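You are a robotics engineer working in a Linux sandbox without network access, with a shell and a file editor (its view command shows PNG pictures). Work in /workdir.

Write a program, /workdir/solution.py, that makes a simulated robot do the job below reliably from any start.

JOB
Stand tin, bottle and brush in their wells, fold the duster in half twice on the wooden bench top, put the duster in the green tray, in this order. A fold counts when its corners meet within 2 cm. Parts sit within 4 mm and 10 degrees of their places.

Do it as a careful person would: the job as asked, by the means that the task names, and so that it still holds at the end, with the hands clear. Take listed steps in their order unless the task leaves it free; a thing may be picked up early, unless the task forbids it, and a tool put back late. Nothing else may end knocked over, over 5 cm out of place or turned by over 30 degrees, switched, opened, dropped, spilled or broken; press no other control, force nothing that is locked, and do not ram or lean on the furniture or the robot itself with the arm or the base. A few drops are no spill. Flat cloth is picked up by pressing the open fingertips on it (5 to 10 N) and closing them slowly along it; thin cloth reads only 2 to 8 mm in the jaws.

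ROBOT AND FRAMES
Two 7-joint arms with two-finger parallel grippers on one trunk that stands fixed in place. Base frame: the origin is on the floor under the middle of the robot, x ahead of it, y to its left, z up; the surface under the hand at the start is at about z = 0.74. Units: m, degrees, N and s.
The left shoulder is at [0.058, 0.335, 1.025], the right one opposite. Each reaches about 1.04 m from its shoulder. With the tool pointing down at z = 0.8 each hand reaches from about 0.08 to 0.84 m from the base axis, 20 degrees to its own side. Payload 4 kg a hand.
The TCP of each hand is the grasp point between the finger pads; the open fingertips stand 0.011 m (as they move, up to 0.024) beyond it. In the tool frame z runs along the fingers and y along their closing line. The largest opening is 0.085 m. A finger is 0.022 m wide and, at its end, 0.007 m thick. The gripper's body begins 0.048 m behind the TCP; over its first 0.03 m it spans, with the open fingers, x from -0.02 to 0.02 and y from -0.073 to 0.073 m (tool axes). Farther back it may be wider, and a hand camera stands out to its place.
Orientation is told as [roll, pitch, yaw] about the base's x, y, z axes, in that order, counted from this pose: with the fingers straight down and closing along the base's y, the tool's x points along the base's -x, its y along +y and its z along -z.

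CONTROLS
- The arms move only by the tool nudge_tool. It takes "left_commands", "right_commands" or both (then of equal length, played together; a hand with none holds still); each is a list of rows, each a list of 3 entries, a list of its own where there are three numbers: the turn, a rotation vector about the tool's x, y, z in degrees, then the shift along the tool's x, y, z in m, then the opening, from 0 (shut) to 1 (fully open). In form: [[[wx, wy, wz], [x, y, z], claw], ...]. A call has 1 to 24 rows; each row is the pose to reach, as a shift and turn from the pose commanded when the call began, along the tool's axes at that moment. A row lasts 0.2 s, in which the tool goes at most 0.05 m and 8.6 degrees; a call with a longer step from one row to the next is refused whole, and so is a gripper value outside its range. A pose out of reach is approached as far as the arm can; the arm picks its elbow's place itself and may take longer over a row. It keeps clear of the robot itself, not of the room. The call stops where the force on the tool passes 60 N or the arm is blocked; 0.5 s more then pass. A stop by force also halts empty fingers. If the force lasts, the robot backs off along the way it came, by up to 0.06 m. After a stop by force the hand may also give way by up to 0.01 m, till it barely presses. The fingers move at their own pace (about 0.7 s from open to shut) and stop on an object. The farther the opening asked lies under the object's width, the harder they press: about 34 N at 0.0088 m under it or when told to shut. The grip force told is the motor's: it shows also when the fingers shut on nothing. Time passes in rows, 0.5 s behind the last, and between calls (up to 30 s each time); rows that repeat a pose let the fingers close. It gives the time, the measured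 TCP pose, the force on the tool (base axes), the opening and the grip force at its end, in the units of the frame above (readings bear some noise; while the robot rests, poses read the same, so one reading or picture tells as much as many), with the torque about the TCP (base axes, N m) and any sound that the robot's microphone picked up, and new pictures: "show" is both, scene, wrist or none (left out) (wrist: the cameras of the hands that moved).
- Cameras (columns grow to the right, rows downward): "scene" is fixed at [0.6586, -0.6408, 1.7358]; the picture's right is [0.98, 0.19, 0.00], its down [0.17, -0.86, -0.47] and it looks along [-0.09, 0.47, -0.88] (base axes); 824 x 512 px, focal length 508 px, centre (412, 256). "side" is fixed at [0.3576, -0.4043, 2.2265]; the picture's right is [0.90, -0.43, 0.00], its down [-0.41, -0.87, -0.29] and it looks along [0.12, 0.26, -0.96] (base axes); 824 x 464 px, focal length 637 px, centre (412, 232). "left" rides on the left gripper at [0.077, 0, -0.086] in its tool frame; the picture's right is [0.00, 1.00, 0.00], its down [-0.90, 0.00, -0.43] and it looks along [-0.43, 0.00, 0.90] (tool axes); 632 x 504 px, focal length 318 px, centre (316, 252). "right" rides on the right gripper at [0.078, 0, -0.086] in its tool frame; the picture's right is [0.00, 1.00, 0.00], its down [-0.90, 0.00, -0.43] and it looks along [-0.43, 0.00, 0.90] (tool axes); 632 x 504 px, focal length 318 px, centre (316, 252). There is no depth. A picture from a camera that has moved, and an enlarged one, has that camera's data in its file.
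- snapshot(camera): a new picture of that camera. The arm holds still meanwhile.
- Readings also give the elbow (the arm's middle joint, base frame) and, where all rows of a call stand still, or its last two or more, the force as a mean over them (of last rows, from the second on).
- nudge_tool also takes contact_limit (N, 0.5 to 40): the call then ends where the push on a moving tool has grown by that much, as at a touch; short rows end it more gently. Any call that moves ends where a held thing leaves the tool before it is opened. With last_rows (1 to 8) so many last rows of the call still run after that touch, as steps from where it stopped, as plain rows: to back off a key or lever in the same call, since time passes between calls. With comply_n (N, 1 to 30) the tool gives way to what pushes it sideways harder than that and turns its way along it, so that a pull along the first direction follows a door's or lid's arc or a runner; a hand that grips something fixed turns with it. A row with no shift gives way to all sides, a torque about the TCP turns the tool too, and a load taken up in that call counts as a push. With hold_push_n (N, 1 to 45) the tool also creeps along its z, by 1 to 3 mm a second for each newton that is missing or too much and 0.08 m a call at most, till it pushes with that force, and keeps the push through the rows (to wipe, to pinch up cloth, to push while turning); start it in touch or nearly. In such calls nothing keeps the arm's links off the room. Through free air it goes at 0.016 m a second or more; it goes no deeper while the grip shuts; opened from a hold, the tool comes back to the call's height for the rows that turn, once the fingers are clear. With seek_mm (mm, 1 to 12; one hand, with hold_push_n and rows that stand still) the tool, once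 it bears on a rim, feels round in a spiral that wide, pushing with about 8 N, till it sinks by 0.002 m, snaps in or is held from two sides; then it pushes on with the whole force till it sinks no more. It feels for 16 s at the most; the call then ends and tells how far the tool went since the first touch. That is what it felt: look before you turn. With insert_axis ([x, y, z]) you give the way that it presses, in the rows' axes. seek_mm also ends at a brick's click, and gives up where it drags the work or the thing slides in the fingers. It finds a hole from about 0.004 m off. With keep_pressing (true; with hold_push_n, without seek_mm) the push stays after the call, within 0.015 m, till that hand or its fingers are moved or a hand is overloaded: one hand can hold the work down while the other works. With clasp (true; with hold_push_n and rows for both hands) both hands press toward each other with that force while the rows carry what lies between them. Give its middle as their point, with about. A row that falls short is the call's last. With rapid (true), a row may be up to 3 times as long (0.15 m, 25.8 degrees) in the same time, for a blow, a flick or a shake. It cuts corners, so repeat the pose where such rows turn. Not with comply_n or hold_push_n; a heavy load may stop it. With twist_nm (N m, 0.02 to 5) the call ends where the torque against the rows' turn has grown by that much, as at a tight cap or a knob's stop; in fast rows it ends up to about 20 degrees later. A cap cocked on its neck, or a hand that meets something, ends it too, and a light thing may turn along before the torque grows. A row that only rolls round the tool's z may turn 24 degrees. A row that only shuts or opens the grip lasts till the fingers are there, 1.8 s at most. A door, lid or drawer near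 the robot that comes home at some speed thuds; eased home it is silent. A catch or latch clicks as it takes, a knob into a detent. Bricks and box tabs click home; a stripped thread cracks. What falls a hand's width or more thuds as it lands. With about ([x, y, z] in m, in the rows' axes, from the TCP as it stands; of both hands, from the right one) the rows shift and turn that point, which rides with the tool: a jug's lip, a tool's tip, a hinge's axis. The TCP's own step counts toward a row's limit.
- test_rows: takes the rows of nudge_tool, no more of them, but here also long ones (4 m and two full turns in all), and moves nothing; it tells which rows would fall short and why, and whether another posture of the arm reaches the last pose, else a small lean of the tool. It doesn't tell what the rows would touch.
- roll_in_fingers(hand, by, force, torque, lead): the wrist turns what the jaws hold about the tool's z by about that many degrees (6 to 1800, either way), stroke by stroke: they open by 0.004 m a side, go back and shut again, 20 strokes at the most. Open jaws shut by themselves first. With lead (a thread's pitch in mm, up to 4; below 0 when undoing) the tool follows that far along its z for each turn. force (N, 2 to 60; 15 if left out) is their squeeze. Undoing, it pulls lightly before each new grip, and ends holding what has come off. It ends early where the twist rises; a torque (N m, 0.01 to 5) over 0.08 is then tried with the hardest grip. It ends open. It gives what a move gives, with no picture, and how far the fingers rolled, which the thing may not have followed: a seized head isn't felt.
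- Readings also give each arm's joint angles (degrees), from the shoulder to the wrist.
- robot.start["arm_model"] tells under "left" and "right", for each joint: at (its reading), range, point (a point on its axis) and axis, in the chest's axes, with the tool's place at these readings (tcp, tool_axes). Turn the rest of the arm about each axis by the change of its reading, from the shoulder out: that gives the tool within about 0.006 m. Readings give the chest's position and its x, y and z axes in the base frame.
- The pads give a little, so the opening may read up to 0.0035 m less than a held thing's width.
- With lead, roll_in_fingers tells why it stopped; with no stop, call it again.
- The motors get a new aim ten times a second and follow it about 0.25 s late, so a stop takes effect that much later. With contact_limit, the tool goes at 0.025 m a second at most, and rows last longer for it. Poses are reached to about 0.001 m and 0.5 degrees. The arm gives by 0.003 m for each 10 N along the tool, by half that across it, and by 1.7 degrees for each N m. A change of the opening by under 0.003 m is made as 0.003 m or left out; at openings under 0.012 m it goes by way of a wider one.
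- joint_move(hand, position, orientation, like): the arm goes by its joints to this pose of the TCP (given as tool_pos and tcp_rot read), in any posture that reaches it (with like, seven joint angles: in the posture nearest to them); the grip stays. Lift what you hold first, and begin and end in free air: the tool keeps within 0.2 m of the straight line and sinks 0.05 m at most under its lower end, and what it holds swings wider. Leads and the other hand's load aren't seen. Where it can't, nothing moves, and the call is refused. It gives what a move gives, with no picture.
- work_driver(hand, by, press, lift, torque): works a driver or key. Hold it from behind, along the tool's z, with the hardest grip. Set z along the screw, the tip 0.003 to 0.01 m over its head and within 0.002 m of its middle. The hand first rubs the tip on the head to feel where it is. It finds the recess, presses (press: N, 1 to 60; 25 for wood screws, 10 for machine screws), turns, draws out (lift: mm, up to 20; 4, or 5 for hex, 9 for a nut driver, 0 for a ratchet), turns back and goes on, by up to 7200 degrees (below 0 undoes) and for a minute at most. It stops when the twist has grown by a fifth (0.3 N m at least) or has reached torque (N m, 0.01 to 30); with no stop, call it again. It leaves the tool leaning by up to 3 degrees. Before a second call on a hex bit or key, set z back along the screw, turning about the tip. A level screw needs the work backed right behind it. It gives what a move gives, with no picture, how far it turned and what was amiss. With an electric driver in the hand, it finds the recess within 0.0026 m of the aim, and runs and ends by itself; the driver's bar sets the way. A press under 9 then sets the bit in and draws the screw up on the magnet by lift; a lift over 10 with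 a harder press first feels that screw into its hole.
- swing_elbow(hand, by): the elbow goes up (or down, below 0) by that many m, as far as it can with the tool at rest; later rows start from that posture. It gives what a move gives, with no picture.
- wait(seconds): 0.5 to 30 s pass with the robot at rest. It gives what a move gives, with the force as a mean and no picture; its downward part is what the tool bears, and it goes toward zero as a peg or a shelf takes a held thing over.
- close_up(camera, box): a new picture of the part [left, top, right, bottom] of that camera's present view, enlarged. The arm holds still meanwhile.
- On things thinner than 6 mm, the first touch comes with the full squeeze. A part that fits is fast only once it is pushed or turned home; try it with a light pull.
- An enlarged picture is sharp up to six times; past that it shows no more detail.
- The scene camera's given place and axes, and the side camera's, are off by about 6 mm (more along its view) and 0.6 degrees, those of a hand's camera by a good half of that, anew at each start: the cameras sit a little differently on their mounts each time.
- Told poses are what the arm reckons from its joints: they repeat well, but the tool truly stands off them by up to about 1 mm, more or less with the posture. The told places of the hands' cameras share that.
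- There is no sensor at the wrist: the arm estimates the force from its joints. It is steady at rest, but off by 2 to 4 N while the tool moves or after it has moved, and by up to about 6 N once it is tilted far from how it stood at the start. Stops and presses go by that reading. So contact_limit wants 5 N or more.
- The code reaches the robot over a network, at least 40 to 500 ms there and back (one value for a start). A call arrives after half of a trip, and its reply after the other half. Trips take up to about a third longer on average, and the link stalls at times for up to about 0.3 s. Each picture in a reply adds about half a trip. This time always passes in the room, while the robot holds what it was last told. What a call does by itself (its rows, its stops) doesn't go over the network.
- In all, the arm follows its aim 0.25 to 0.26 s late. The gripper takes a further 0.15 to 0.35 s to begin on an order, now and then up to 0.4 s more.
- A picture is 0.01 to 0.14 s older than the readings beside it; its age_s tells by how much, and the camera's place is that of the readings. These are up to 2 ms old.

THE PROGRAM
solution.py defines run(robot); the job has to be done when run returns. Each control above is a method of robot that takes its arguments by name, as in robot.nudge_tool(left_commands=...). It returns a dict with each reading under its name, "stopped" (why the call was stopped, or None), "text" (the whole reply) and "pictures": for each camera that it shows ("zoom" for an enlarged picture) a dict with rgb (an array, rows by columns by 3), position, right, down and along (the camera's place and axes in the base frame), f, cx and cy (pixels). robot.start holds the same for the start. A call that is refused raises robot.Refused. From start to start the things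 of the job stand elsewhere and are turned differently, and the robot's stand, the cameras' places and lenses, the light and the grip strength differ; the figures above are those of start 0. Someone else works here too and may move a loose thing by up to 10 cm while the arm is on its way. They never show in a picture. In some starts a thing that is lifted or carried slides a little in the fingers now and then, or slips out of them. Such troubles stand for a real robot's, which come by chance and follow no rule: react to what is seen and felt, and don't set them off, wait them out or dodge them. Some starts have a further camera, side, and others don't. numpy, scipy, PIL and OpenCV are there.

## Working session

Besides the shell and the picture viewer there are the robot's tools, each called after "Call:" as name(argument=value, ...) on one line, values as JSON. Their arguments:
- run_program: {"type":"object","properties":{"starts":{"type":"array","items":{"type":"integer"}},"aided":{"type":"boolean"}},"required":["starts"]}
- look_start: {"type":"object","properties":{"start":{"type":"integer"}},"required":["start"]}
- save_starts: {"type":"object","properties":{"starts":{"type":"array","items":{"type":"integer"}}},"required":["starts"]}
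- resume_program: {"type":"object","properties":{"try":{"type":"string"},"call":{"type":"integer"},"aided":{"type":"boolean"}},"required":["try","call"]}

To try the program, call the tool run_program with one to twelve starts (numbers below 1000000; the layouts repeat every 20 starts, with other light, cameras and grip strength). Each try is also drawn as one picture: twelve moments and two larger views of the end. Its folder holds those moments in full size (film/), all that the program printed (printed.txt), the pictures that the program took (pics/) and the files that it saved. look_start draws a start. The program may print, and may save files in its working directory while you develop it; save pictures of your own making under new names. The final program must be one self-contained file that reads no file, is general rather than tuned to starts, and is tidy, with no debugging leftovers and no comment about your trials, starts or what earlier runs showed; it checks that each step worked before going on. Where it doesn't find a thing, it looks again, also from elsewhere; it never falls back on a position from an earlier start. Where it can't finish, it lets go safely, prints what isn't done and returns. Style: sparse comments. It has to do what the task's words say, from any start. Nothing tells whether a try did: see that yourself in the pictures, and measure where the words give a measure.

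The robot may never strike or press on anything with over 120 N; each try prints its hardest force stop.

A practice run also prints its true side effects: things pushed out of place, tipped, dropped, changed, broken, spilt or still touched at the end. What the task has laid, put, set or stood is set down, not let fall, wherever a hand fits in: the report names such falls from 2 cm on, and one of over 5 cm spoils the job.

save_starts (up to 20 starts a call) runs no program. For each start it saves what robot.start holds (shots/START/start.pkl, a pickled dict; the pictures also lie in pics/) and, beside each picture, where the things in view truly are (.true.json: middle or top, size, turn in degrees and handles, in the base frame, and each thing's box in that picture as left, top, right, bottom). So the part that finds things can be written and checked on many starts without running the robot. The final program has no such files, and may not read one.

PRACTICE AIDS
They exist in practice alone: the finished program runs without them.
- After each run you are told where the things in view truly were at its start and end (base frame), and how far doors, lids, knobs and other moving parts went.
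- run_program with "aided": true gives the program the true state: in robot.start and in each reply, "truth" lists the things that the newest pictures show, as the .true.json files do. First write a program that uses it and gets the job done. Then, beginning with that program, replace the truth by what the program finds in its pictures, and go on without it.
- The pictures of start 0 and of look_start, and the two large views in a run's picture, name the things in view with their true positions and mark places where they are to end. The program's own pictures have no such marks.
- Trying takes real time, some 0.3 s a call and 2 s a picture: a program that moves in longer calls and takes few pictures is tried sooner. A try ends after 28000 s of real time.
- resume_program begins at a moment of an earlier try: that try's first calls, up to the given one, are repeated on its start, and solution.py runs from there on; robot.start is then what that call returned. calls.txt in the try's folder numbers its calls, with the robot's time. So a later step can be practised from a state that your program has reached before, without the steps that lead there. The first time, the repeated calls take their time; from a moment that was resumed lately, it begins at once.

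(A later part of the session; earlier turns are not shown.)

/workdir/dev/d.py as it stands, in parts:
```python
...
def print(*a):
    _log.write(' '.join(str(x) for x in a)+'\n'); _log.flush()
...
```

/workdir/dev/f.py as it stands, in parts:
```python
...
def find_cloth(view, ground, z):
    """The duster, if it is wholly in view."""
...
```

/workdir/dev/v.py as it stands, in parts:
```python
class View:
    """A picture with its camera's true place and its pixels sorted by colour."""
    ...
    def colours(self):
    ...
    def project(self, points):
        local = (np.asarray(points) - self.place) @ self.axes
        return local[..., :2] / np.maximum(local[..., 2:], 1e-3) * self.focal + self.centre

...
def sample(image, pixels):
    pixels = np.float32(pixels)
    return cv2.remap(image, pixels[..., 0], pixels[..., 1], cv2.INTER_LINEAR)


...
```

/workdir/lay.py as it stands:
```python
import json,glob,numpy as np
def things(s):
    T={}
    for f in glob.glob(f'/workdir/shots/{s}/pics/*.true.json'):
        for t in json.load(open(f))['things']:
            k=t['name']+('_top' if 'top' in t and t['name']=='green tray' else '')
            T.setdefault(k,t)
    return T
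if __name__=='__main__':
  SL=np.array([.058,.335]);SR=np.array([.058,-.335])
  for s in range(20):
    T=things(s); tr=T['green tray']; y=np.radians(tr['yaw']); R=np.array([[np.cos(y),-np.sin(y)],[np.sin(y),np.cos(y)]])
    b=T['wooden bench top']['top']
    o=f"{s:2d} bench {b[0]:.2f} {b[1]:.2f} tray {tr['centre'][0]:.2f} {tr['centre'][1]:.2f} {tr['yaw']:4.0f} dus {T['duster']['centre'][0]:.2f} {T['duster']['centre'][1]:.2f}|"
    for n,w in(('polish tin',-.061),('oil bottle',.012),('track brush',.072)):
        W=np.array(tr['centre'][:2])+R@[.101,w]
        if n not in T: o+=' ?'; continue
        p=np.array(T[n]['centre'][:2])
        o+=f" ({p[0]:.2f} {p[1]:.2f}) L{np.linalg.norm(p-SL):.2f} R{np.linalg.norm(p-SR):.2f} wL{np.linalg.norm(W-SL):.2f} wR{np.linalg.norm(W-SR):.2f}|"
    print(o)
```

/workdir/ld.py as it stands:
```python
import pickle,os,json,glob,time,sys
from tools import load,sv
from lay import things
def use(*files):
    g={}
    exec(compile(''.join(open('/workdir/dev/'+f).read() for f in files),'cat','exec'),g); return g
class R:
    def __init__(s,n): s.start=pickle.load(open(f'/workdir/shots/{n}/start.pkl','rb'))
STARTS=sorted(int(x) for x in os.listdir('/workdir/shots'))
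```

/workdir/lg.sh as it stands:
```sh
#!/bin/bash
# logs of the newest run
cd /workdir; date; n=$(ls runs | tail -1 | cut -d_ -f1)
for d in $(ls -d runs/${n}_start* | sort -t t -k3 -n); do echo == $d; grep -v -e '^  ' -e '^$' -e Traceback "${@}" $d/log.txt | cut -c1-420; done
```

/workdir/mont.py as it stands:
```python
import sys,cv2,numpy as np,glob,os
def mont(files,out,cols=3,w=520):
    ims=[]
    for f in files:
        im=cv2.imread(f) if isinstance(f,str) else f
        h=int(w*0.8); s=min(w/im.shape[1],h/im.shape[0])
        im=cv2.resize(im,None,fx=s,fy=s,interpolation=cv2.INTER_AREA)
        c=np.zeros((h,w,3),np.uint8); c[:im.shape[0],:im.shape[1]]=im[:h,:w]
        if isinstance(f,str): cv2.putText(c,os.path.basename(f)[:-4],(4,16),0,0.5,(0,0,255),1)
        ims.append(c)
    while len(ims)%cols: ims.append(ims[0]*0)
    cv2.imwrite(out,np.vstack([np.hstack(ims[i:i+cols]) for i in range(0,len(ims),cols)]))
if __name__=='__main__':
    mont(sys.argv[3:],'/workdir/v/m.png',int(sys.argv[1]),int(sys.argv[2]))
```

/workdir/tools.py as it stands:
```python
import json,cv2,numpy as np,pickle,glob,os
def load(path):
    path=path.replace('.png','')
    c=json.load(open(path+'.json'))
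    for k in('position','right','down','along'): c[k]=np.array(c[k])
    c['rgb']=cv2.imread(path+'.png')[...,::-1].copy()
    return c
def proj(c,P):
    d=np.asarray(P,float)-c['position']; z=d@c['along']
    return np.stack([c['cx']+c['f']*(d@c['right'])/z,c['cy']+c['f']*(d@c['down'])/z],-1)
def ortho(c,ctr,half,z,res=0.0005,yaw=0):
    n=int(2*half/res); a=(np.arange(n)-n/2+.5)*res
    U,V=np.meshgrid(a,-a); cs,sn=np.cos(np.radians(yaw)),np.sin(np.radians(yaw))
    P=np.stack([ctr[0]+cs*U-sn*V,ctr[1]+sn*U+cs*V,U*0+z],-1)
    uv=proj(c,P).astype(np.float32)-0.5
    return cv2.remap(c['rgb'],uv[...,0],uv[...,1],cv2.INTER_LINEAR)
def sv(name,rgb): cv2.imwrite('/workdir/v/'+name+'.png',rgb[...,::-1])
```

View /workdir/start0/pics/000_scene.png

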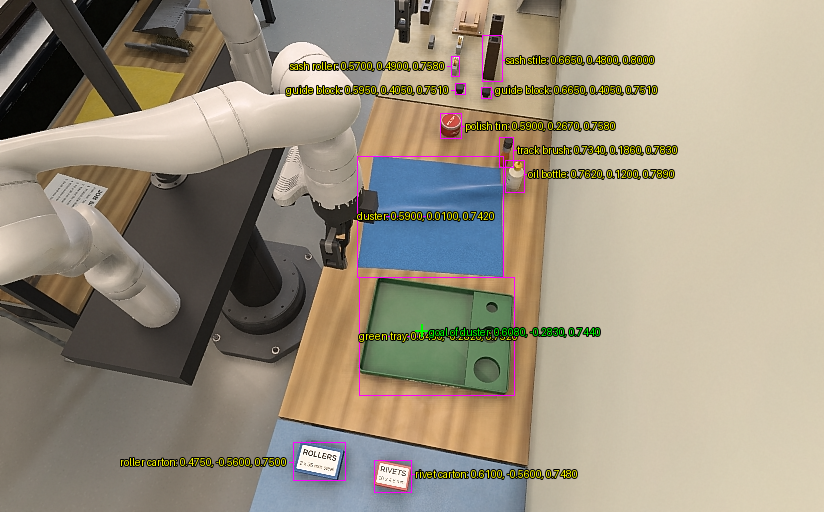

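```bash
cd /workdir; for f in e5 e6 e7 e8 e9 e10 e11 e12 e13; do echo "## $f"; cat dev/$f.py | cut -c1-200 | head -42; done | head -330
```

```text
## e5
L=0.315
def run(robot):
    b = Bot(robot); k = variant()//20
    V=[(0.045,0.04),(0.036,0.045),(0.021,0.032),(0.055,0.04),(0.028,0.045),(0.015,0.03)]
    s,w = V[k%len(V)]
    C = np.array(b.thing('duster')['own_corners']); C[:,2]=0.74
    src={'left':C[3],'right':C[2]}; dst={'left':C[0],'right':C[1]}
    side=unit(C[0]-C[1]); d=np.cross(Z,side)
    inn={'left':-side,'right':side}
    yaw=np.degrees(np.arctan2(-d[1],-d[0]))
    sg={'left':1,'right':-1}
    H=('left','right')
    R={h:ori(yaw+sg[h]*45) for h in H}
    cd={h:unit(d+inn[h]) for h in H}
    P={h:src[h]+cd[h]*(s-w/2) for h in H}
    b.play({h:b.path(h,[(P[h]+Z*0.14,R[h],w/0.085),(P[h]+Z*0.03,)]) for h in H})
    b.play({h:b.path(h,[(P[h]+Z*0.025,None,None,4)]) for h in H}, hold_push_n=7)
    def closing(h):
        p,r=b.pose(h); n=10
        return [(p+cd[h]*w/2*min(1,i/n),r,w/0.085*max(0,1-i/n)) for i in range(1,n+4)]
    b.play({h:closing(h) for h in H}, hold_push_n=7)
    for h in H: b.show(h)
    dus(b,'pinched')
    b.zoom('right',[216,200,416,360]); b.zoom('left',[216,200,416,360])
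    E={h:dst[h]+unit(inn[h]-d)*s for h in H}
    def arc(h,ts):
        p0=A[h]; pts=[]
        for t in ts:
            u=(1-np.cos(np.pi*t))/2
            p=p0+(E[h]+Z*0.034-p0)*u+Z*0.085*np.sin(np.pi*t)
            pts.append((p,ori(yaw+sg[h]*(45+90*u)),0))
        return pts
    A={h:b.pose(h)[0] for h in H}
    b.play({h:arc(h,np.linspace(0,1,25)[1:]) for h in H})
    for h in H: b.show(h)
    b.snap('right'); dus(b,'over')
    b.play({h:b.path(h,[(None,None,0.5)]) for h in H})
    b.snap('right'); dus(b,'opened')
    b.play({h:b.path(h,[(b.pose(h)[0]+Z*0.04,),(dst[h]+inn[h]*0.02-d*0.08+Z*0.12,ori(yaw),1)],step=0.02) for h in H})
    b.snap('right'); b.snap('left'); dus(b,'end')
## e6
L=0.315
def run(robot):
    b = Bot(robot); k = variant()//20
    w,ins,drag = [(0.04,0.02,0.03),(0.06,0.02,0.03),(0.05,0.03,0.015)][k%3]
    C = np.array(b.thing('duster')['own_corners']); C[:,2]=0.74
    mid={'left':(C[3]+C[0])/2,'right':(C[2]+C[1])/2}
    side=unit(mid['left']-mid['right']); d=np.cross(Z,side)
    inn={'left':-side,'right':side}
    yaw=np.degrees(np.arctan2(-d[1],-d[0]))
    sg={'left':1,'right':-1}
    R={h:ori(yaw+sg[h]*90) for h in H}
    P={h:mid[h]+inn[h]*ins for h in H}
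    pinch(b,P,R,w)
    dus(b,'pinched'); b.snap('right')
    c=(mid['left']+mid['right'])/2
    Q={h:c-inn[h]*(L/2-ins) for h in H}
    hang=L/2-w/2+0.024
    b.play({h:b.path(h,[(Q[h]+Z*(hang+0.015),)],step=0.02) for h in H})
    b.play({h:b.path(h,[(Q[h]+Z*(hang+0.015)+d*0.06,)],step=0.015) for h in H})
    b.snap('right'); dus(b,'hang'); scene_zoom(b,c+Z*0.05,0.25)
    run_=hang-0.034+0.015
    b.play({h:b.path(h,[(Q[h]+Z*0.036+d*(0.06-run_-0.015),),(Q[h]+Z*0.036+d*(0.06-run_-0.015-drag),)],step=0.015) for h in H})
    b.snap('right'); dus(b,'laid')
    b.play({h:b.path(h,[(None,None,0.5)]) for h in H})
    dus(b,'opened')
    b.play({h:b.path(h,[(b.pose(h)[0]+Z*0.05-d*0.02,),(c-inn[h]*0.14+Z*0.14,ori(yaw),1)],step=0.03) for h in H})
    b.snap('right'); b.snap('left'); dus(b,'end'); print(b.thing('duster')['corners'])
## e7
L=0.315
def run(robot):
    b = Bot(robot); b.snap('scene')
    w=0.044
    C = np.array(b.thing('duster')['corners']); C[:,2]=0.74
    c=C.mean(0)
    side=unit(C[0]+C[3]-C[1]-C[2]); d=np.cross(Z,side)
    yaw=np.degrees(np.arctan2(-d[1],-d[0]))
    h='right'
    b.go('left',([0.45,0.3,0.9],ori(-20,-20)))
    P=c+d*0.005
    pinch(b,{h:P},{h:ori(yaw)},w)
    dus(b,'pinched'); b.snap('right'); b.snap('left')
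    hang=L/2-w/2+0.024
    b.go(h,(P+Z*(hang+0.025),),step=0.02)
    b.go(h,(P+Z*(hang+0.025)+side*0.08,),step=0.015)
    b.snap('right'); dus(b,'hang'); scene_zoom(b,c+Z*0.05,0.25); b.snap('left')
    b.go(h,(P+Z*(hang-0.03)+side*0.0,),(P+Z*0.04-side*0.10,),(P+Z*0.04-side*0.12,),step=0.015)
    b.snap('right'); dus(b,'laid'); print(widths(b))
    b.go(h,(None,None,0.5))
    dus(b,'opened')
    b.go(h,(b.pose(h)[0]+Z*0.05-side*0.02,),(c-side*0.04+Z*0.14,ori(yaw),1),step=0.03)
    b.snap('right'); dus(b,'end'); print(b.thing('duster')['corners']);scene_zoom(b,c,0.2)
## e8
def run(robot):
    b = Bot(robot)
    h='right'
    b.go('left',([0.40,0.40,0.95],ori(0,-20)))
    C = np.array(b.thing('duster')['corners']); C[:,2]=0.74
    side=unit(C[0]+C[3]-C[1]-C[2]); d=np.cross(Z,side)   # d toward robot
    def test(tag,inner,c,w,**kw):
        wd=epinch(b,h,inner,c,w,**kw); p,_=b.pose(h); dus(b,'  ')
        b.go(h,(p+Z*0.02,),step=0.012); print(tag,'width',wd,b.last[h+'_width'])
        b.zoom('right',[166,150,466,390])
        b.go(h,(p+Z*0.003,),step=0.012)
        b.go(h,(None,None,w/0.085+.1,3),(p+Z*0.07,))
    test('open edge soft',C[1]+side*0.09-d*0.014,side,0.044,keep=0)
    test('open edge hard',C[1]+side*0.27-d*0.014,side,0.044,keep=0,push=25)
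    test('short end s34',C[1]-d*0.11+side*0.034,side,0.044)
    test('middle hard',C[1]-d*0.10+side*0.22,side,0.044,keep=0,push=25)
    b.go(h,(C.mean(0)+Z*0.2,ori(5),1)); b.snap('right')
## e9
L=0.315
def run(robot):
    b = Bot(robot)
    h='right'
    b.go('left',([0.40,0.33,0.90],ori(-25,-30)))
    C = np.array(b.thing('duster')['corners']); C[:,2]=0.74
    side=unit(C[0]+C[3]-C[1]-C[2]); d=np.cross(Z,side)   # d toward robot
    w=0.044
    wd=epinch(b,h,(C[2]+C[3])/2+d*0.012+side*w/2,side,w,keep=0,push=10); p,_=b.pose(h); dus(b,f'seed {wd}')
    b.go(h,(p+Z*0.05+d*0.01,),step=0.012); dus(b,'lifted'); b.snap('right')
    b.go(h,(p+Z*0.008+d*0.01,),step=0.012)
    b.go(h,(None,None,0.4,3),(p+Z*0.07,)); dus(b,'released'); b.snap('right')
    C = np.array(b.thing('duster')['corners']); C[:,2]=0.74
    c=C.mean(0)
    w=0.05
    wd=epinch(b,h,c+d*0.005+side*w/2,side,w,keep=0,push=10); p,_=b.pose(h); dus(b,f'pinch {wd}')
    P=p.copy(); P[2]=0.74
    hang=L/2-w/2+0.024
    b.go(h,(P+Z*(hang+0.04),),step=0.02)
    b.go(h,(P+Z*(hang+0.04)+side*0.12,),step=0.015)
    b.snap('right'); dus(b,'hang'); b.snap('left')
    b.go(h,(P+Z*(hang-0.02)+side*0.04,),(P+Z*0.04-side*0.08,),(P+Z*0.04-side*0.11,),step=0.015)
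    b.snap('right'); dus(b,'laid'); print(widths(b))
    b.go(h,(None,None,0.5))
    b.go(h,(b.pose(h)[0]+Z*0.05-side*0.02,),(c-side*0.04+Z*0.14-d*0.03,ori(5),1),step=0.03)
    b.snap('right'); dus(b,'end'); print(b.thing('duster')['corners'])
## e10
X=np.array([1.,0,0]); Y=np.array([0,1.,0])
def run(robot):
    a=Arms(robot); k=variant()%6
    fold1(a,[0.52,0.05])
    h='right'
    C=np.array(thing(a,'duster')['corners']); C[:,2]=BENCH
    C=C[np.argsort(C[:,0])]; print(C.tolist())
    crease=C[2:].mean(0); c=C.mean(0)
    w,lean,mode=[(0.044,30,'apex'),(0.06,45,'apex'),(0.044,0,'apex'),(0.08,0,'seed'),(0.06,0,'seed'),(0.08,30,'apex')][k]
    print('VARIANT',w,lean,mode)
    P=Pose(at(crease-X*0.014,0.77),-180,gap=w)
    a.move_both({'left':Pose([0.36,0.28,0.93],15,heading(-50)*35),'right':P.moved(Z*0.06)})
    a.move(h,P); pinch(a,{h:P},push=10); dus(a,'pinch')
    p=a.pose(h)
    if mode=='apex':
        D=unit([1,-1,0]); N=unit([1,1,0])
        top=BENCH+0.223+0.04
        a.move(h,p.but(p=at(p.p-X*0.04,top),lean=X*lean),step=0.02); a.snap('left'); dus(a,'hang')
        end=at([0.60,-0.03],BENCH+0.036)
        s=p.but(p=at(end-D*0.30,top),yaw=-135,lean=N*lean)
        a.move(h,s,step=0.025); a.snap('left'); dus(a,'hang2')
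        a.move(h,s.but(p=at(end-D*0.22,top-0.08)),p.but(p=end-D*0.03,yaw=-180,lean=(0,0,0)),p.but(p=end,yaw=-180,lean=(0,0,0)),step=0.02)
        a.snap('left'); dus(a,'laid')
    else:
        a.move(h,p.moved(Z*0.01),step=0.01)
        a.move(h,a.pose(h).but(gap=0.035),a.pose(h).but(gap=0.035),a.pose(h).but(gap=0.035).moved(Z*0.05)); dus(a,'seeded'); a.snap('left')
        Q=Pose(at(c+X*0.005,BENCH+0.0305),-180,gap=0.05)
        a.move(h,Q.moved(Z*0.05),Q); a.snap('right')
        a.move(h,*[Q.but(gap=g) for g in (0.03,0.015,0,0)]); dus(a,'pinch2')
        p=a.pose(h); top=BENCH+0.158+0.05
        a.move(h,p.but(p=at(p.p,top)),step=0.02); a.snap('left'); dus(a,'hang')
        end=at([0.52,-0.03],BENCH+0.036)
        a.move(h,p.but(p=at(end+Y*0.23,top)),step=0.025)
        a.move(h,p.but(p=at(end+Y*0.17,top-0.06)),p.but(p=end+Y*0.03),p.but(p=end),step=0.02)
        a.snap('left'); dus(a,'laid')
    p=a.pose(h).but(gap=0.042)
    a.move(h,p,p,p.moved(Z*0.05-Y*0.02),Pose([0.55,0.03,0.90],-180),step=0.035)
    a.snap('right'); dus(a,'end'); print(thing(a,'duster')['corners'],thing(a,'duster')['lies_open'])
## e11
def run(robot):
    a=Arms(robot); k=variant()%6
    tray=thing(a,'green tray')
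    w1,high,slope=[(0.04,0.09,0.85),(0.04,0.12,0.85),(0.05,0.09,0.7),(0.06,0.09,0.85),(0.07,0.09,0.85),(0.04,0.065,0.7)][k]; print('V1',w1,high,slope)
    fold1(a,[0.52,0.05],w=w1,high=high,slope=slope)
    O=fold2(a)
    h='right'
    mode,w,tilt=[('C',0.05,5),('A',0.05,5),('C',0.06,5),('A',0.06,5),('A',0.07,5),('C',0.07,5)][k]
    print('VARIANT',mode,w,tilt)
    C=np.array(thing(a,'duster')['corners']); print(C.tolist()); C[:,2]=BENCH
    o=at(O.mean(0),BENCH); apex=C[np.argmax(np.linalg.norm(C-o,axis=1))]
    dia=bearing(o-apex)
    if mode=='A':
        inward=heading(dia); edge=apex; length=0.223
    else:
        other=min(C,key=lambda c:abs(wrap(bearing(c-apex+1e-9)-dia-45))+1000*(np.linalg.norm(c-apex)<0.05))
        inward=heading(bearing(other-apex)-90); edge=(apex+other)/2; length=0.158
    yaw=fit_yaw(a,h,edge,bearing(inward)+90)
    P=Pose(edge+inward*(w/2-0.006),yaw,inward*tilt,w)
    P=P.moved(-P.axes[:,2]*0.024+Z*(0.014+w/2*np.sin(np.radians(tilt))*(tilt>10)))
    a.move(h,P.moved(Z*0.05),P); a.snap('right')
    a.move(h,*[P.moved(-Z*0.003*i) for i in (1,2,3)],hold_push_n=7)
    p=a.pose(h); n=10
    a.play({h:[p.but(gap=w*max(0,1-i/n)).moved(inward*w/2*min(1,i/n)) for i in range(1,n+4)]},hold_push_n=7)
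    settle(a,[h]); dus(a,'regrasp'); a.snap('right')
    p=a.pose(h); top=BENCH+length+0.06
    p=p.but(p=at(p.p+inward*length*0.6,top),lean=(0,0,0))
    a.move(h,p,step=0.02); dus(a,'hang'); a.snap('left')
    tx=heading(tray['yaw']); ctr=at(np.array(tray['centre'])-tx*0.04,0.744)
    if mode=='A': back=heading(tray['yaw']+135)
    else: back=min([heading(tray['yaw']+90),heading(tray['yaw']-90)],key=lambda v:-v@inward)
    p=p.but(yaw=p.yaw+wrap(bearing(back)-bearing(inward)))
    end=ctr-back*(length/2-w*0.6)+Z*0.04
    a.move(h,p.but(p=at(end+back*(length+0.04),top)),step=0.025)
    a.move(h,p.but(p=at(end+back*(length-0.01),top-0.06)),p.but(p=end+back*0.02),p.but(p=end),step=0.02)
    dus(a,'laid'); a.snap('right')
    p=a.pose(h).but(gap=0.03)
    a.move(h,p,p,p.moved(Z*0.06),Pose(at(ctr+X*0.03,0.92),-180),step=0.035)
    a.snap('right'); dus(a,'end'); print(thing(a,'duster')['corners'],ctr)
## e12
def run(robot):
    a=Arms(robot); k=variant()%6
    tray=thing(a,'green tray')
    fold1(a,[0.52,0.05])
    h='right'
    off,tilt,st,under=[(0.079,40,40,0.006),(0.06,40,40,0.012),(0.045,40,50,0.008),(0.06,25,30,0.006),(0.06,50,50,0.012),(0.079,50,45,0.016)][k]
    print('VARIANT',off,tilt,st,under)
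    crease=seed(a,h)
    Q=Pose(at(crease-X*(0.16-off),BENCH+0.029),-180,gap=0.05)
    a.move(h,Q.moved(Z*0.05),Q); a.snap('right')
    a.move(h,*[Q.but(gap=g) for g in (0.03,0.015,0,0,0)]); dus(a,'pinch2')
    p=a.pose(h)
    a.move(h,p.but(p=at(p.p,BENCH+0.21)),step=0.02)
    lay(a,h,np.array([0.52,0.02,0]),Y,-180,tilt,BENCH,pic='left')
    a.move(h,Pose([0.55,0.08,0.90],-180)); a.snap('right'); O=dus(a,'fold2')
    C=np.array(thing(a,'duster')['corners']); print(C.tolist()); C[:,2]=BENCH
    S=C[np.argsort(C[:,1])[:2]]; S=S[np.argsort(S[:,0])]
    along=unit(S[1]-S[0]); inward=np.cross(Z,along)
    yaw=fit_yaw(a,h,S[0],bearing(inward)+90,360)
    scoop(a,h,S[0]+along*off,inward,yaw,st,under=under); dus(a,'scooped')
    p=a.pose(h)
    p=p.but(p=at(p.p+inward*0.09,BENCH+0.21),lean=(0,0,0))
    a.move(h,p,step=0.02)
    tx=heading(tray['yaw']); ctr=at(np.array(tray['centre'])-tx*0.04,0.744)
    back=heading(tray['yaw']+90)
    lay(a,h,ctr-back*0.078-tx*(0.079-off),back,p.yaw+wrap(bearing(back)-bearing(inward)),min(tilt,40),0.744,pic='left')
    a.move(h,Pose(at(ctr+X*0.03,0.92),-180))
    a.snap('right'); dus(a,'end'); print(thing(a,'duster')['corners'],ctr)
## e13
def run(robot):
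    a=Arms(robot); k=variant()%6
    tray=thing(a,'green tray'); d=thing(a,'duster')
    low,off,zp,tilt,low2=[(0.028,0.05,0.034,40,0.008),(0.028,0.05,0.037,40,0.008),(0.030,0.04,0.034,40,0.008),(0.027,0.06,0.036,45,0.008),(0.028,0.035,0.034,35,0.008),(0.030,0.05,0.034,30,0.007)][k]
    print('VARIANT',low,off,zp,tilt,low2,d['own_corners'])
    yc=d['centre'][1]
    fold1(a,[0.52,yc],low=low)
    h='right'
    crease=seed(a,h)
    Q=Pose(at(crease-X*(0.16-off),BENCH+zp),-180,gap=0.05)
    a.move(h,Q.moved(Z*0.05),Q); a.snap('right')
    a.move(h,*[Q.but(gap=g) for g in (0.03,0.015,0,0,0)]); dus(a,'pinch2')
    p=a.pose(h)
    a.move(h,p.but(p=at(p.p,BENCH+0.21)),step=0.02)
    lay(a,h,np.array([0.50,yc-0.03,0]),Y,-180,tilt,BENCH,low=low2)
    a.move(h,Pose([0.55,yc+0.03,0.90],-180)); a.snap('right'); O=dus(a,'fold2')
    C=np.array(thing(a,'duster')['corners']); print(C.tolist()); C[:,2]=BENCH
    S=C[np.argsort(C[:,1])[:2]]; S=S[np.argsort(S[:,0])]
    along=unit(S[1]-S[0]); inward=np.cross(Z,along)
    yaw=fit_yaw(a,h,S[0],bearing(inward)+90,360)
    off=0.06
    scoop(a,h,S[0]+along*off,inward,yaw,40,under=0.009)
    p=a.pose(h)
    p=p.but(p=at(p.p+inward*0.09,BENCH+0.21),lean=(0,0,0))
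    a.move(h,p,step=0.02)
    tx=heading(tray['yaw']); ctr=at(np.array(tray['centre'])-tx*0.04,0.744)
    back=heading(90+wrap(tray['yaw'],180))
    lay(a,h,ctr-back*0.078-np.cross(back,Z)*(0.079-off),back,p.yaw+wrap(bearing(back)-bearing(inward)),min(tilt,40),0.744,low=low2+0.001)
    a.move(h,Pose(at(ctr+X*0.03,0.92),-180))
    a.snap('right'); dus(a,'end')
```

```bash
cd /workdir; ./lg.sh | head -120; ls runs/027_start119 runs/027_start119/pics; nproc; free -g; python3 -c "import mujoco" 
```

```text
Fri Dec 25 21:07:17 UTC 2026
== runs/027_start19
{}
15s seen [322.5 311.6] 0.95 yaw3 top22
26s down w40.3/40.3 z1.3 0.3
33s pinch w2.3/2.3
38s hang w2.3/2.3 top187 0-3(-13 5 -1) 1-2(-10 0 0) len 319 314
41s laid None w2.3/2.3
48s seen [159.3 320.7] 0.98 yaw-0 top10 0-3(-7 3 1) 1-2(-4 2 1) len 319 318
58s down w65.5/65.3 z6.8 12.7
63s down w66.0/65.5 z5.0 1.3
73s pinch w6.5/3.9
75s up w3.1/3.9 top200 MAX 64 0-3(-12 11 7) 1-2(-12 -7 11) 3-2(-34 18 27)
79s hang w3.1/3.9 top205 MAX 48 0-3(6 4 4) 1-2(-15 -2 8) 3-2(2 31 24)
83s laid None w3.1/3.9
OFF 85s left 7 1 [483.7  71.1 777.9] 90 [ 25. -15.   0.] [41.4, 39.3, 14.0, 126.9, 26.9, -16.2, 28.5] 
93s seen [175.8 169. ] 0.86 yaw-3 top19 MAX 50 0-3(0 5 1) 1-2(-15 -11 -5) 3-2(-25 33 -5)
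== runs/027_start39
{'peel': 0.028, 'in0': 0.018, 'tilt': 0}
18s seen [319.1 309.1] 0.96 yaw3 top22
30s down w49.6/40.8 z0.8 1.2
40s pinch w3.6/4.4
44s hang w2.4/2.4 top187 0-3(-9 -7 -34) 1-2(-10 -13 0) len 318 313
48s laid None w2.4/2.4
55s seen [174.3 326.5] 0.91 yaw1 top16 0-3(-41 -11 0) 1-2(-5 -13 1) len 319 318
66s down w65.6/65.6 z5.9 12.3
70s down w66.0/66.4 z4.7 1.9
80s pinch w2.4/6.8
82s up w2.4/3.6 top194 MAX 117 0-3(-107 -27 40) 1-2(-12 -3 -5) 3-2(50 72 -24)
86s hang w2.4/3.6 top198 MAX 95 0-3(-16 81 40) 1-2(-19 39 -1) 3-2(58 2 -23)
90s laid None w2.4/3.6
100s seen [188.6 186.5] 0.79 yaw-10 top28 MAX 98 0-3(-38 88 -3) 1-2(-28 36 0) 3-2(60 -7 3)
== runs/027_start59
{'mode': 'tent', 'in0': 0.022, 'gap': 0.07}
20s seen [319.6 309.9] 0.96 yaw4 top22
31s down w40.3/40.3 z1.4 1.4
41s pinch w2.3/2.3
45s hang w2.3/2.3 top187 0-3(-28 -5 -34) 1-2(-14 -15 1) len 319 309
49s laid None w2.3/2.3
56s seen [174.6 327.1] 0.91 yaw0 top16 0-3(-42 -11 0) 1-2(-5 -14 1) len 319 317
66s down w71.2/80.9 z49.2 2.5
72s pinch w71.2/2.9
73s up w71.2/2.9 top47 0-3(-42 -4 0) 1-2(-1 -17 0) len 308 294
77s down w72.0/2.9 z5.8 19.4
87s pinch w3.9/2.9
89s up w3.9/2.9 top200 MAX 61 0-3(-43 10 16) 1-2(-8 -20 3) 3-2(31 16 -27)
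93s hang w3.9/2.9 top203 MAX 47 0-3(-2 41 18) 1-2(-9 23 2) 3-2(1 -18 -19)
98s laid None w3.6/2.9
108s seen [172.9 172.7] 0.92 yaw-3 top37 MAX 51 0-3(-14 46 -3) 1-2(-7 22 -2) 3-2(22 -20 2)
== runs/027_start79
{'mode': 'tent', 'lift': 0.05, 'pull': 0.025, 'follow': 0.02, 'in0': 0.022, 'gap': 0.07, 'tilt': 0}
19s seen [319.5 309.3] 0.96 yaw3 top22
31s down w40.3/39.9 z1.3 1.6
46s pinch w2.3/2.3
51s hang w2.3/2.3 top187 0-3(-9 7 -3) 1-2(-9 1 1) len 319 313
54s laid None w2.3/2.3
61s seen [159.3 322.4] 0.97 yaw-0 top12 0-3(-9 1 1) 1-2(-5 1 1) len 318 318
72s down w69.9/80.8 z48.6 2.2
78s pinch w69.9/3.2
80s up w69.9/3.2 top78 0-3(-7 3 1) 1-2(-3 2 1) len 261 260
83s down w70.8/3.2 z5.5 49.9
89s pinch w8.8/3.2
91s up w7.1/3.2 top216 MAX 43 0-3(-10 10 4) 1-2(-13 -13 24) 3-2(-1 2 36)
96s hang w4.0/3.2 top217 MAX 50 0-3(6 10 5) 1-2(-20 7 22) 3-2(6 8 40)
100s laid None w4.0/3.2
109s seen [177.4 169.3] 0.83 yaw4 top31 MAX 44 0-3(4 14 0) 1-2(-42 14 0) 3-2(-37 12 2)
== runs/027_start99
{'mode': 'rock', 'peel': 0.018}
20s seen [319.  309.3] 0.96 yaw3 top22
34s down w39.2/40.4 z1.3 1.4
44s pinch w2.4/2.4
49s hang w2.4/2.4 top187 0-3(-8 6 -3) 1-2(-9 1 1) len 318 313
53s laid None w2.4/2.4
60s seen [158.7 321.3] 0.97 yaw0 top13 0-3(-8 3 1) 1-2(-3 2 1) len 318 317
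71s down w65.2/65.2 z3.7 60.6
78s down w66.4/65.2 z5.3 2.3
87s pinch w3.6/4.4
90s up w3.6/4.0 top200 MAX 50 0-3(-10 2 0) 1-2(-36 -7 33) 3-2(-27 8 32)
95s hang w3.6/4.0 top203 MAX 53 0-3(3 13 2) 1-2(-4 38 30) 3-2(10 27 31)
99s laid None w4.0/4.4
108s seen [186.7 170.3] 0.84 yaw-3 top18 MAX 54 0-3(-1 12 1) 1-2(-38 39 0) 3-2(-29 28 2)
== runs/027_start119
{'mode': 'tent', 'lift': 0.07, 'pull': 0.0, 'follow': 0.01, 'in0': 0.022, 'gap': 0.07}
16s seen [321.8 308.7] 0.95 yaw3 top22
27s down w40.8/40.8 z1.6 1.2
36s pinch w2.5/3.2
41s hang w2.5/3.2 top187 0-3(-20 6 -2) 1-2(-14 2 0) len 318 314
44s laid None w2.5/3.2
52s seen [159.6 322.3] 0.97 yaw-0 top13 0-3(-9 3 1) 1-2(-3 1 1) len 319 317
62s down w70.0/81.3 z48.3 2.2
69s pinch w70.0/3.5
71s up w70.0/3.5 top94 0-3(-6 4 1) 1-2(-2 1 1) len 268 265
74s down w72.0/3.5 z5.9 68.6
79s pinch w14.0/3.5
82s up w4.5/3.5 top221 MAX 34 0-3(-10 2 4) 1-2(17 -19 23) 3-2(16 9 20)
86s hang w4.5/3.2 top224 MAX 28 0-3(1 11 4) 1-2(0 -27 6) 3-2(4 -20 18)
90s laid None w4.5/3.2
101s seen [165.3 158.7] 0.89 yaw2 top31 MAX 38 0-3(1 14 -1) 1-2(-16 -34 0) 3-2(-13 -14 2)
runs/027_start119:
calls.txt
film
film.png
log.txt
look001.pkl
look002.pkl
look003.pkl
look004.pkl
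look005.pkl
look006.pkl
look007.pkl
look008.pkl
look009.pkl
pics
printed.txt
solution.py

runs/027_start119/pics:
000_left.json
000_left.png
000_right.json
000_right.png
000_scene.json
000_scene.png
000_side.json
000_side.png
003_left.json
003_left.png
004_right.json
004_right.png
007_left.json
007_left.png
011_left.json
011_left.png
012_right.json
012_right.png
025_left.json
025_left.png
030_left.json
030_left.png
031_right.json
031_right.png
038_zoom.json
038_zoom.png
045_zoom.json
045_zoom.png
047_scene.json
047_scene.png
048_zoom.json
048_zoom.png
057_left.json
057_left.png
058_zoom.json
058_zoom.png
2
               total        used        free      shared  buff/cache   available
Mem:               3           0           3           0           0           3
Swap:              0           0           0
```

```bash
cd /workdir; python3 mont.py 4 480 runs/027_start119/pics/{025_left,038_zoom,045_zoom,048_zoom,058_zoom}.png runs/027_start79/pics/*zoom.png | head; ls runs/027_start79/pics/*zoom.png
```

```text
runs/027_start79/pics/041_zoom.png
runs/027_start79/pics/048_zoom.png
runs/027_start79/pics/051_zoom.png
runs/027_start79/pics/061_zoom.png
```

View /workdir/v/m.png

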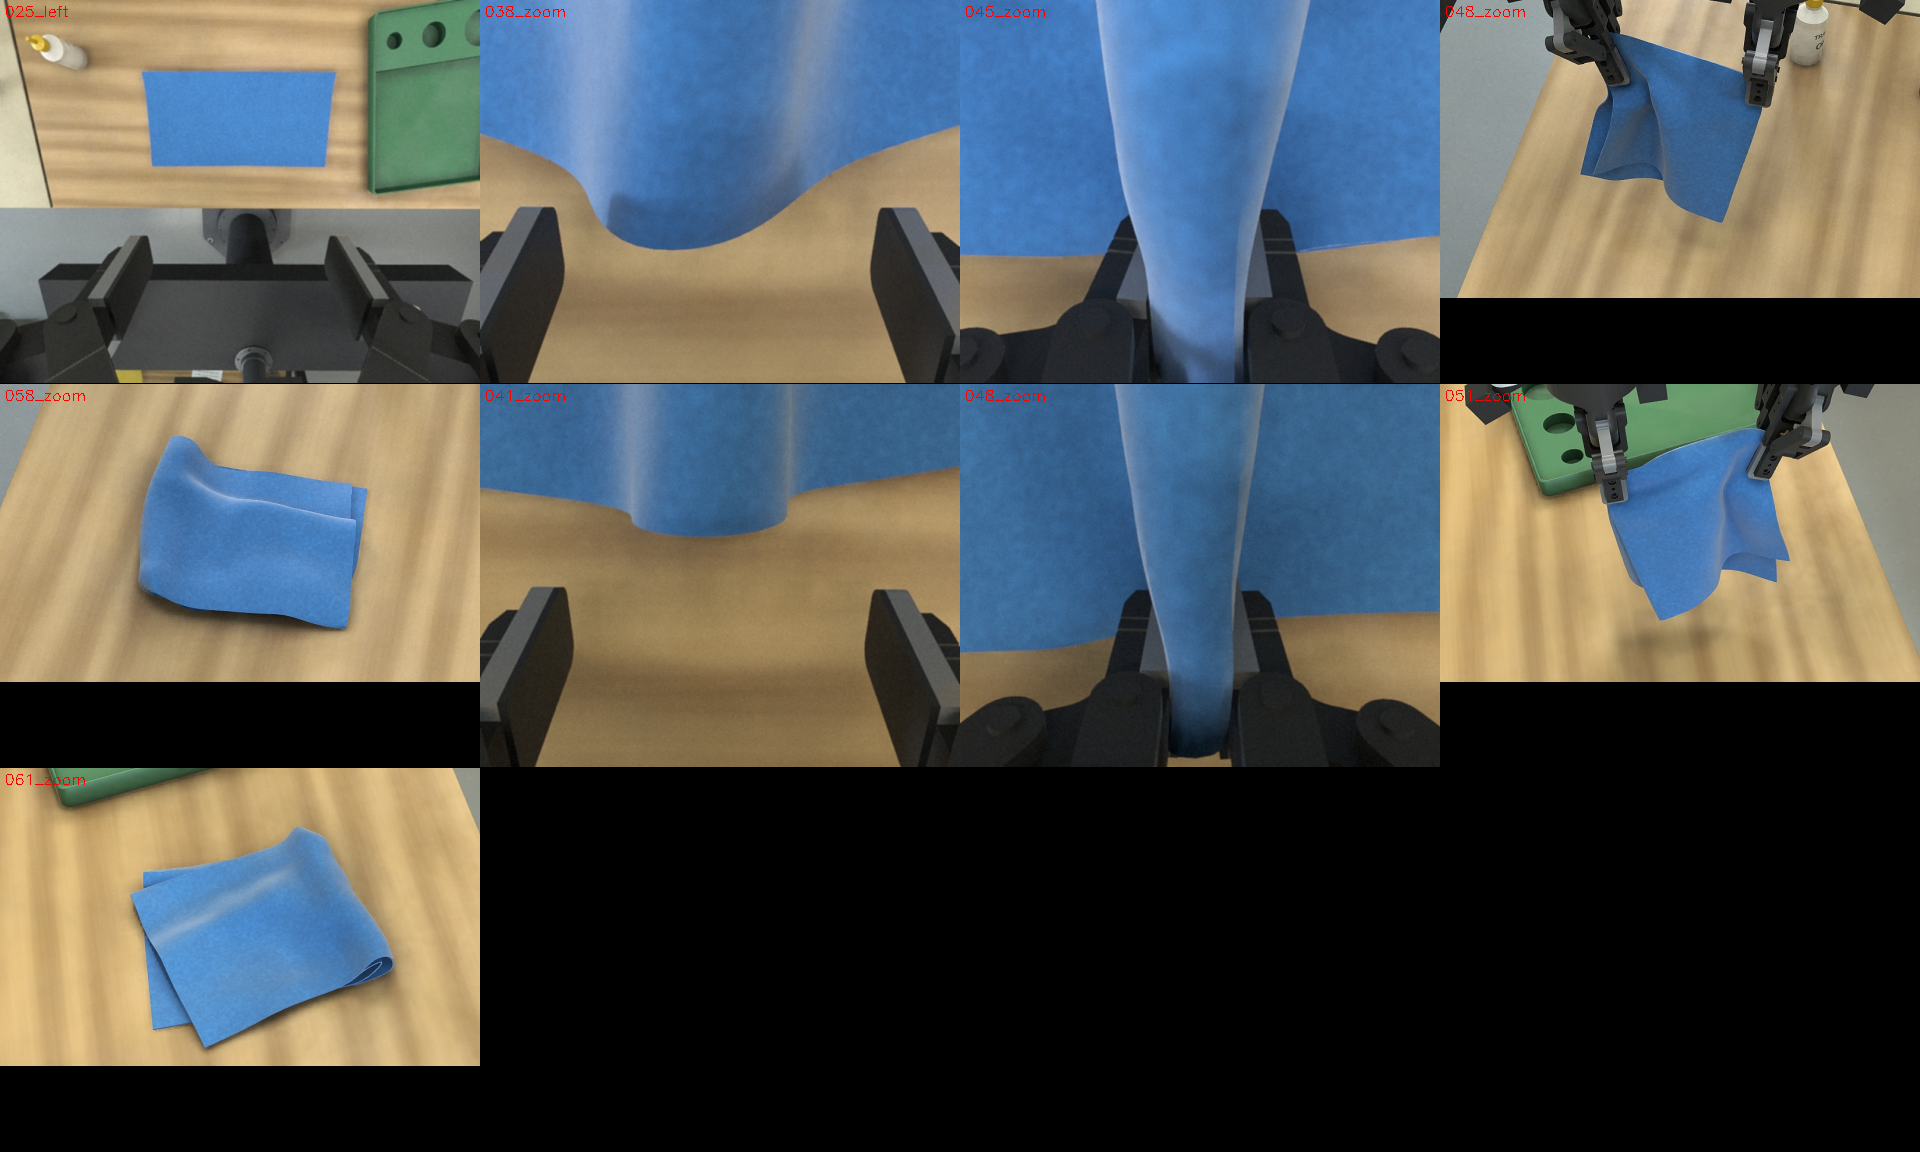

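```bash
cd /workdir; cat > t17.py <<'E'
from ld import *
import cv2, numpy as np
g=use('m.py','v.py','f.py'); globals().update(g)
np.set_printoptions(precision=1,suppress=True,linewidth=200)
def ld(f):
    d=pickle.load(open(f,'rb')); p=dict(d['pic']); p['rgb']=cv2.imdecode(p['jpg'],1); return d,View(p,d['mount'],d['gains'])
ims=[]
for r in sorted(glob.glob('runs/02[67]_start*')):
    for f in sorted(glob.glob(r+'/look*.pkl'))[2:5]:
        d,v=ld(f); t=next((t for t in d['truth'] if t['name']=='duster'),None)
        if t is None: continue
        c=find_cloth(v,lambda p:((p[...,:2]>d['low']-0.005)&(p[...,:2]<d['high']+0.005)).all(-1),0.742)
        if c is None or c.size.min()<0.25: continue
        C=np.array(t['own_corners'])
        print(r[5:],f[-7:-4],d['hand'],'err',((c.corners-C)[:,:2]*1000).ravel(),'z',(C[:,2]-.74)*1000,'len',[round(1000*np.linalg.norm(C[i]-C[(i+1)%4]),1) for i in range(4)])
        if len(ims)<2:
            cen=C.mean(0); s=np.arange(-200,200,0.5)/1000
            G=np.stack(np.meshgrid(cen[1]-s,cen[0]-s),-1)[...,::-1]; G=np.concatenate([G,np.full(G.shape[:2]+(1,),.742)],-1)
            im=sample(v.raw,v.project(G)); im=np.clip((im.astype(float)-60)*1.7,0,255).astype(np.uint8)
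            for p in list(C)+[(C[0]+C[3])/2,(C[1]+C[2])/2]: cv2.circle(im,(int((cen[1]-p[1])*2000+400),int((cen[0]-p[0])*2000+400)),3,(255,0,0),-1)
            ims.append(im[...,::-1])
        break
cv2.imwrite('v/m.png',np.hstack(ims))
E
python3 t17.py
```

```text
026_start112 003 left err [ 1.2 -1.4  0.1  3.2 -2.5  2.1 -2.3 -1.3] z [1. 1. 2. 1.] len [np.float64(312.6), np.float64(318.8), np.float64(299.1), np.float64(314.6)]
026_start12 003 left err [ 2.7 -3.5  0.8  0.1 -1.7  0.1 -2.8 -3.9] z [1. 1. 2. 1.] len [np.float64(312.6), np.float64(318.8), np.float64(299.1), np.float64(314.6)]
026_start32 004 left err [ 2.8 -2.2  2.7  3.8 -3.   2.1 -2.1 -1.7] z [1. 1. 2. 1.] len [np.float64(312.6), np.float64(318.9), np.float64(298.1), np.float64(314.6)]
026_start52 003 left err [ 2.5  0.6  0.7  5.5 -2.5  3.  -2.2  0. ] z [1. 1. 2. 1.] len [np.float64(312.6), np.float64(318.9), np.float64(298.1), np.float64(314.6)]
026_start72 003 left err [ 1.  -1.7  0.6  2.6 -3.9  1.5 -2.9 -1.5] z [1. 1. 2. 1.] len [np.float64(312.6), np.float64(318.8), np.float64(299.1), np.float64(314.6)]
026_start92 003 left err [ 3.2 -1.5  3.7  4.4 -1.7  2.2 -0.5 -1.3] z [1. 1. 2. 1.] len [np.float64(312.6), np.float64(318.9), np.float64(298.1), np.float64(314.6)]
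027_start119 003 left err [ 2.7 -3.4  3.1  2.7 -1.2  1.1 -0.  -2.4] z [1. 1. 2. 1.] len [np.float64(312.7), np.float64(318.9), np.float64(298.1), np.float64(314.1)]
027_start19 003 left err [ 1.  -1.6 -0.3  3.9 -2.2  1.1 -1.2 -2.4] z [1. 1. 2. 1.] len [np.float64(312.7), np.float64(318.9), np.float64(298.1), np.float64(314.1)]
027_start39 004 left err [20.   0.2  2.8  4.4 -1.8  3.2 -0.8 -1.2] z [1. 1. 2. 1.] len [np.float64(312.7), np.float64(318.9), np.float64(298.1), np.float64(314.1)]
027_start59 004 left err [25.8 -1.1  3.9  1.7 -0.5  1.2 -0.3 -2.8] z [1. 1. 2. 1.] len [np.float64(312.7), np.float64(318.9), np.float64(298.1), np.float64(314.1)]
027_start79 004 left err [ 3.1 -2.7  1.9  3.2 -3.8  0.1 -1.2 -3. ] z [1. 1. 2. 1.] len [np.float64(312.7), np.float64(318.9), np.float64(298.1), np.float64(314.1)]
027_start99 004 left err [  2.2 -10.7   0.8   3.9  -4.8   0.5  -1.5  -3.1] z [1. 1. 2. 1.] len [np.float64(312.7), np.float64(318.9), np.float64(298.1), np.float64(314.1)]
```

View /workdir/v/m.png

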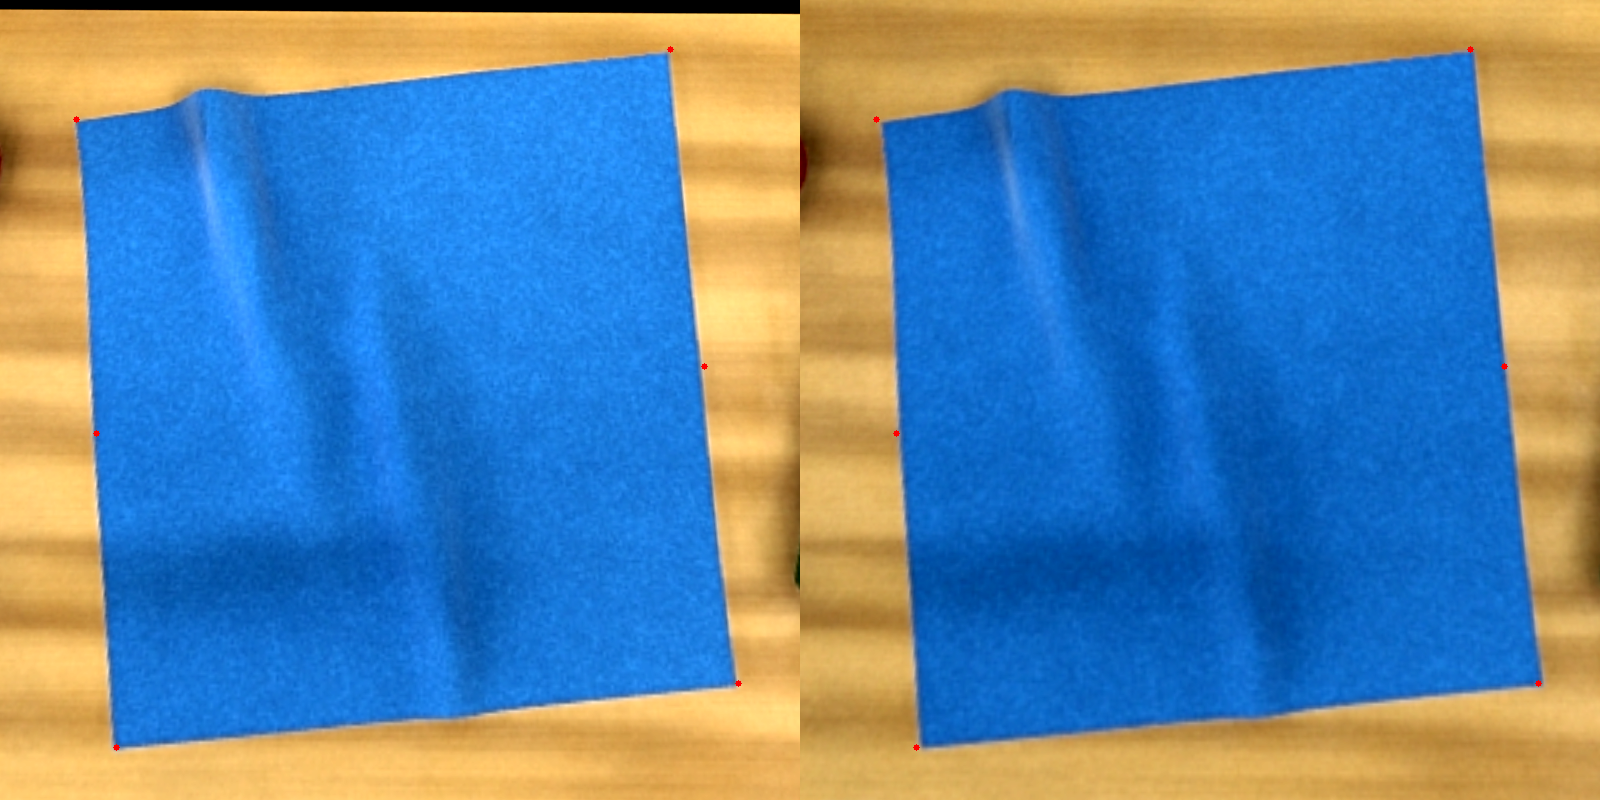

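```bash
cd /workdir; cat > t18.py <<'E'
from ld import *
import cv2, numpy as np
g=use('m.py','v.py','f.py'); globals().update(g)
def ld(f):
    d=pickle.load(open(f,'rb')); p=dict(d['pic']); p['rgb']=cv2.imdecode(p['jpg'],1); return d,View(p,d['mount'],d['gains'])
ims=[]
for f in sys.argv[1:]:
    d,v=ld(f); im=v.raw.copy()
    c=find_cloth(v,lambda p:((p[...,:2]>d['low']+0.005)&(p[...,:2]<d['high']-0.005)).all(-1),0.742)
    m=v.colours['blue']; im[m&~cv2.erode(np.uint8(m),np.ones((3,3))).astype(bool)]=(255,0,0)
    if c:
        for p in v.project(c.corners): cv2.circle(im,tuple(int(x) for x in p),3,(255,255,0),-1)
    print(f,d['low'],d['high'],c and c.size)
    ims.append(im[...,::-1].copy())
from mont import mont
mont(ims,'v/m.png',3,632)
E
python3 t18.py runs/027_start39/look004.pkl runs/027_start59/look004.pkl runs/027_start99/look004.pkl $(ls runs/025_start153/look*.pkl | tail -9 | head -3); tail -20 runs/025_start153/log.txt
```

```text
runs/027_start39/look004.pkl [ 0.326 -0.446] [0.798 0.402] [0.31912068 0.3090995 ]
runs/027_start59/look004.pkl [ 0.326 -0.446] [0.798 0.402] [0.319621   0.30988136]
runs/027_start99/look004.pkl [ 0.322 -0.446] [0.794 0.402] [0.31897482 0.30927578]
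runs/025_start153/look012.pkl [ 0.326 -0.446] [0.798 0.402] None
runs/025_start153/look013.pkl [ 0.326 -0.446] [0.798 0.402] None
runs/025_start153/look014.pkl [ 0.326 -0.446] [0.798 0.402] None
48s gripped w34.0 F[-1 -1  1] inhand[0.7 0.2 8.3] tilt2 z0 well[-33.2 446.2] tray[ 1.2 -0.2]
56s touch w33.7 F[1 0 0] inhand[0.6 0.1 8.7] tilt2 z19 well[1.6 2. ] tray[0.5 2.1]
58s again w33.7 F[2 0 1] inhand[0.  0.2 8.7] tilt2 z4 well[1.6 2. ] tray[0.5 2.1]
sits 0.87 [-0.2  0.2  0. ]
63s let go w44.5 F[ 1  0 -1] inhand[ -1.2  -0.6 108.2] tilt0 z4 well[0.6 1. ] tray[-0.9  3. ]
brush left 0 180 0.015 True
74s gripped w22.1 F[1 0 0] inhand[-0.   0.7  4.4] tilt0 z0 well[ 94.5 510.6] tray[-0.9  3. ]
83s touch w21.8 F[0 0 1] inhand[ 0.7 -0.2  6. ] tilt0 z4 well[2.5 1.6] tray[1.2 0.6]
sits 0.9 [1.3 0.  0. ]
88s let go w31.6 F[0 0 1] inhand[  1.3   0.1 106. ] tilt0 z4 well[2.5 0.6] tray[1.6 0.8]
Traceback (most recent call last):
  File "solution.py", line 1156, in run
    a.duster()
    ~~~~~~~~^^
  File "solution.py", line 1083, in duster
    cloth = self.survey_cloth(self.cloth.centre if self.cloth else None)
  File "solution.py", line 949, in survey_cloth
    raise Trouble('the duster is nowhere to be seen')
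<run_path>.Trouble: the duster is nowhere to be seen
```

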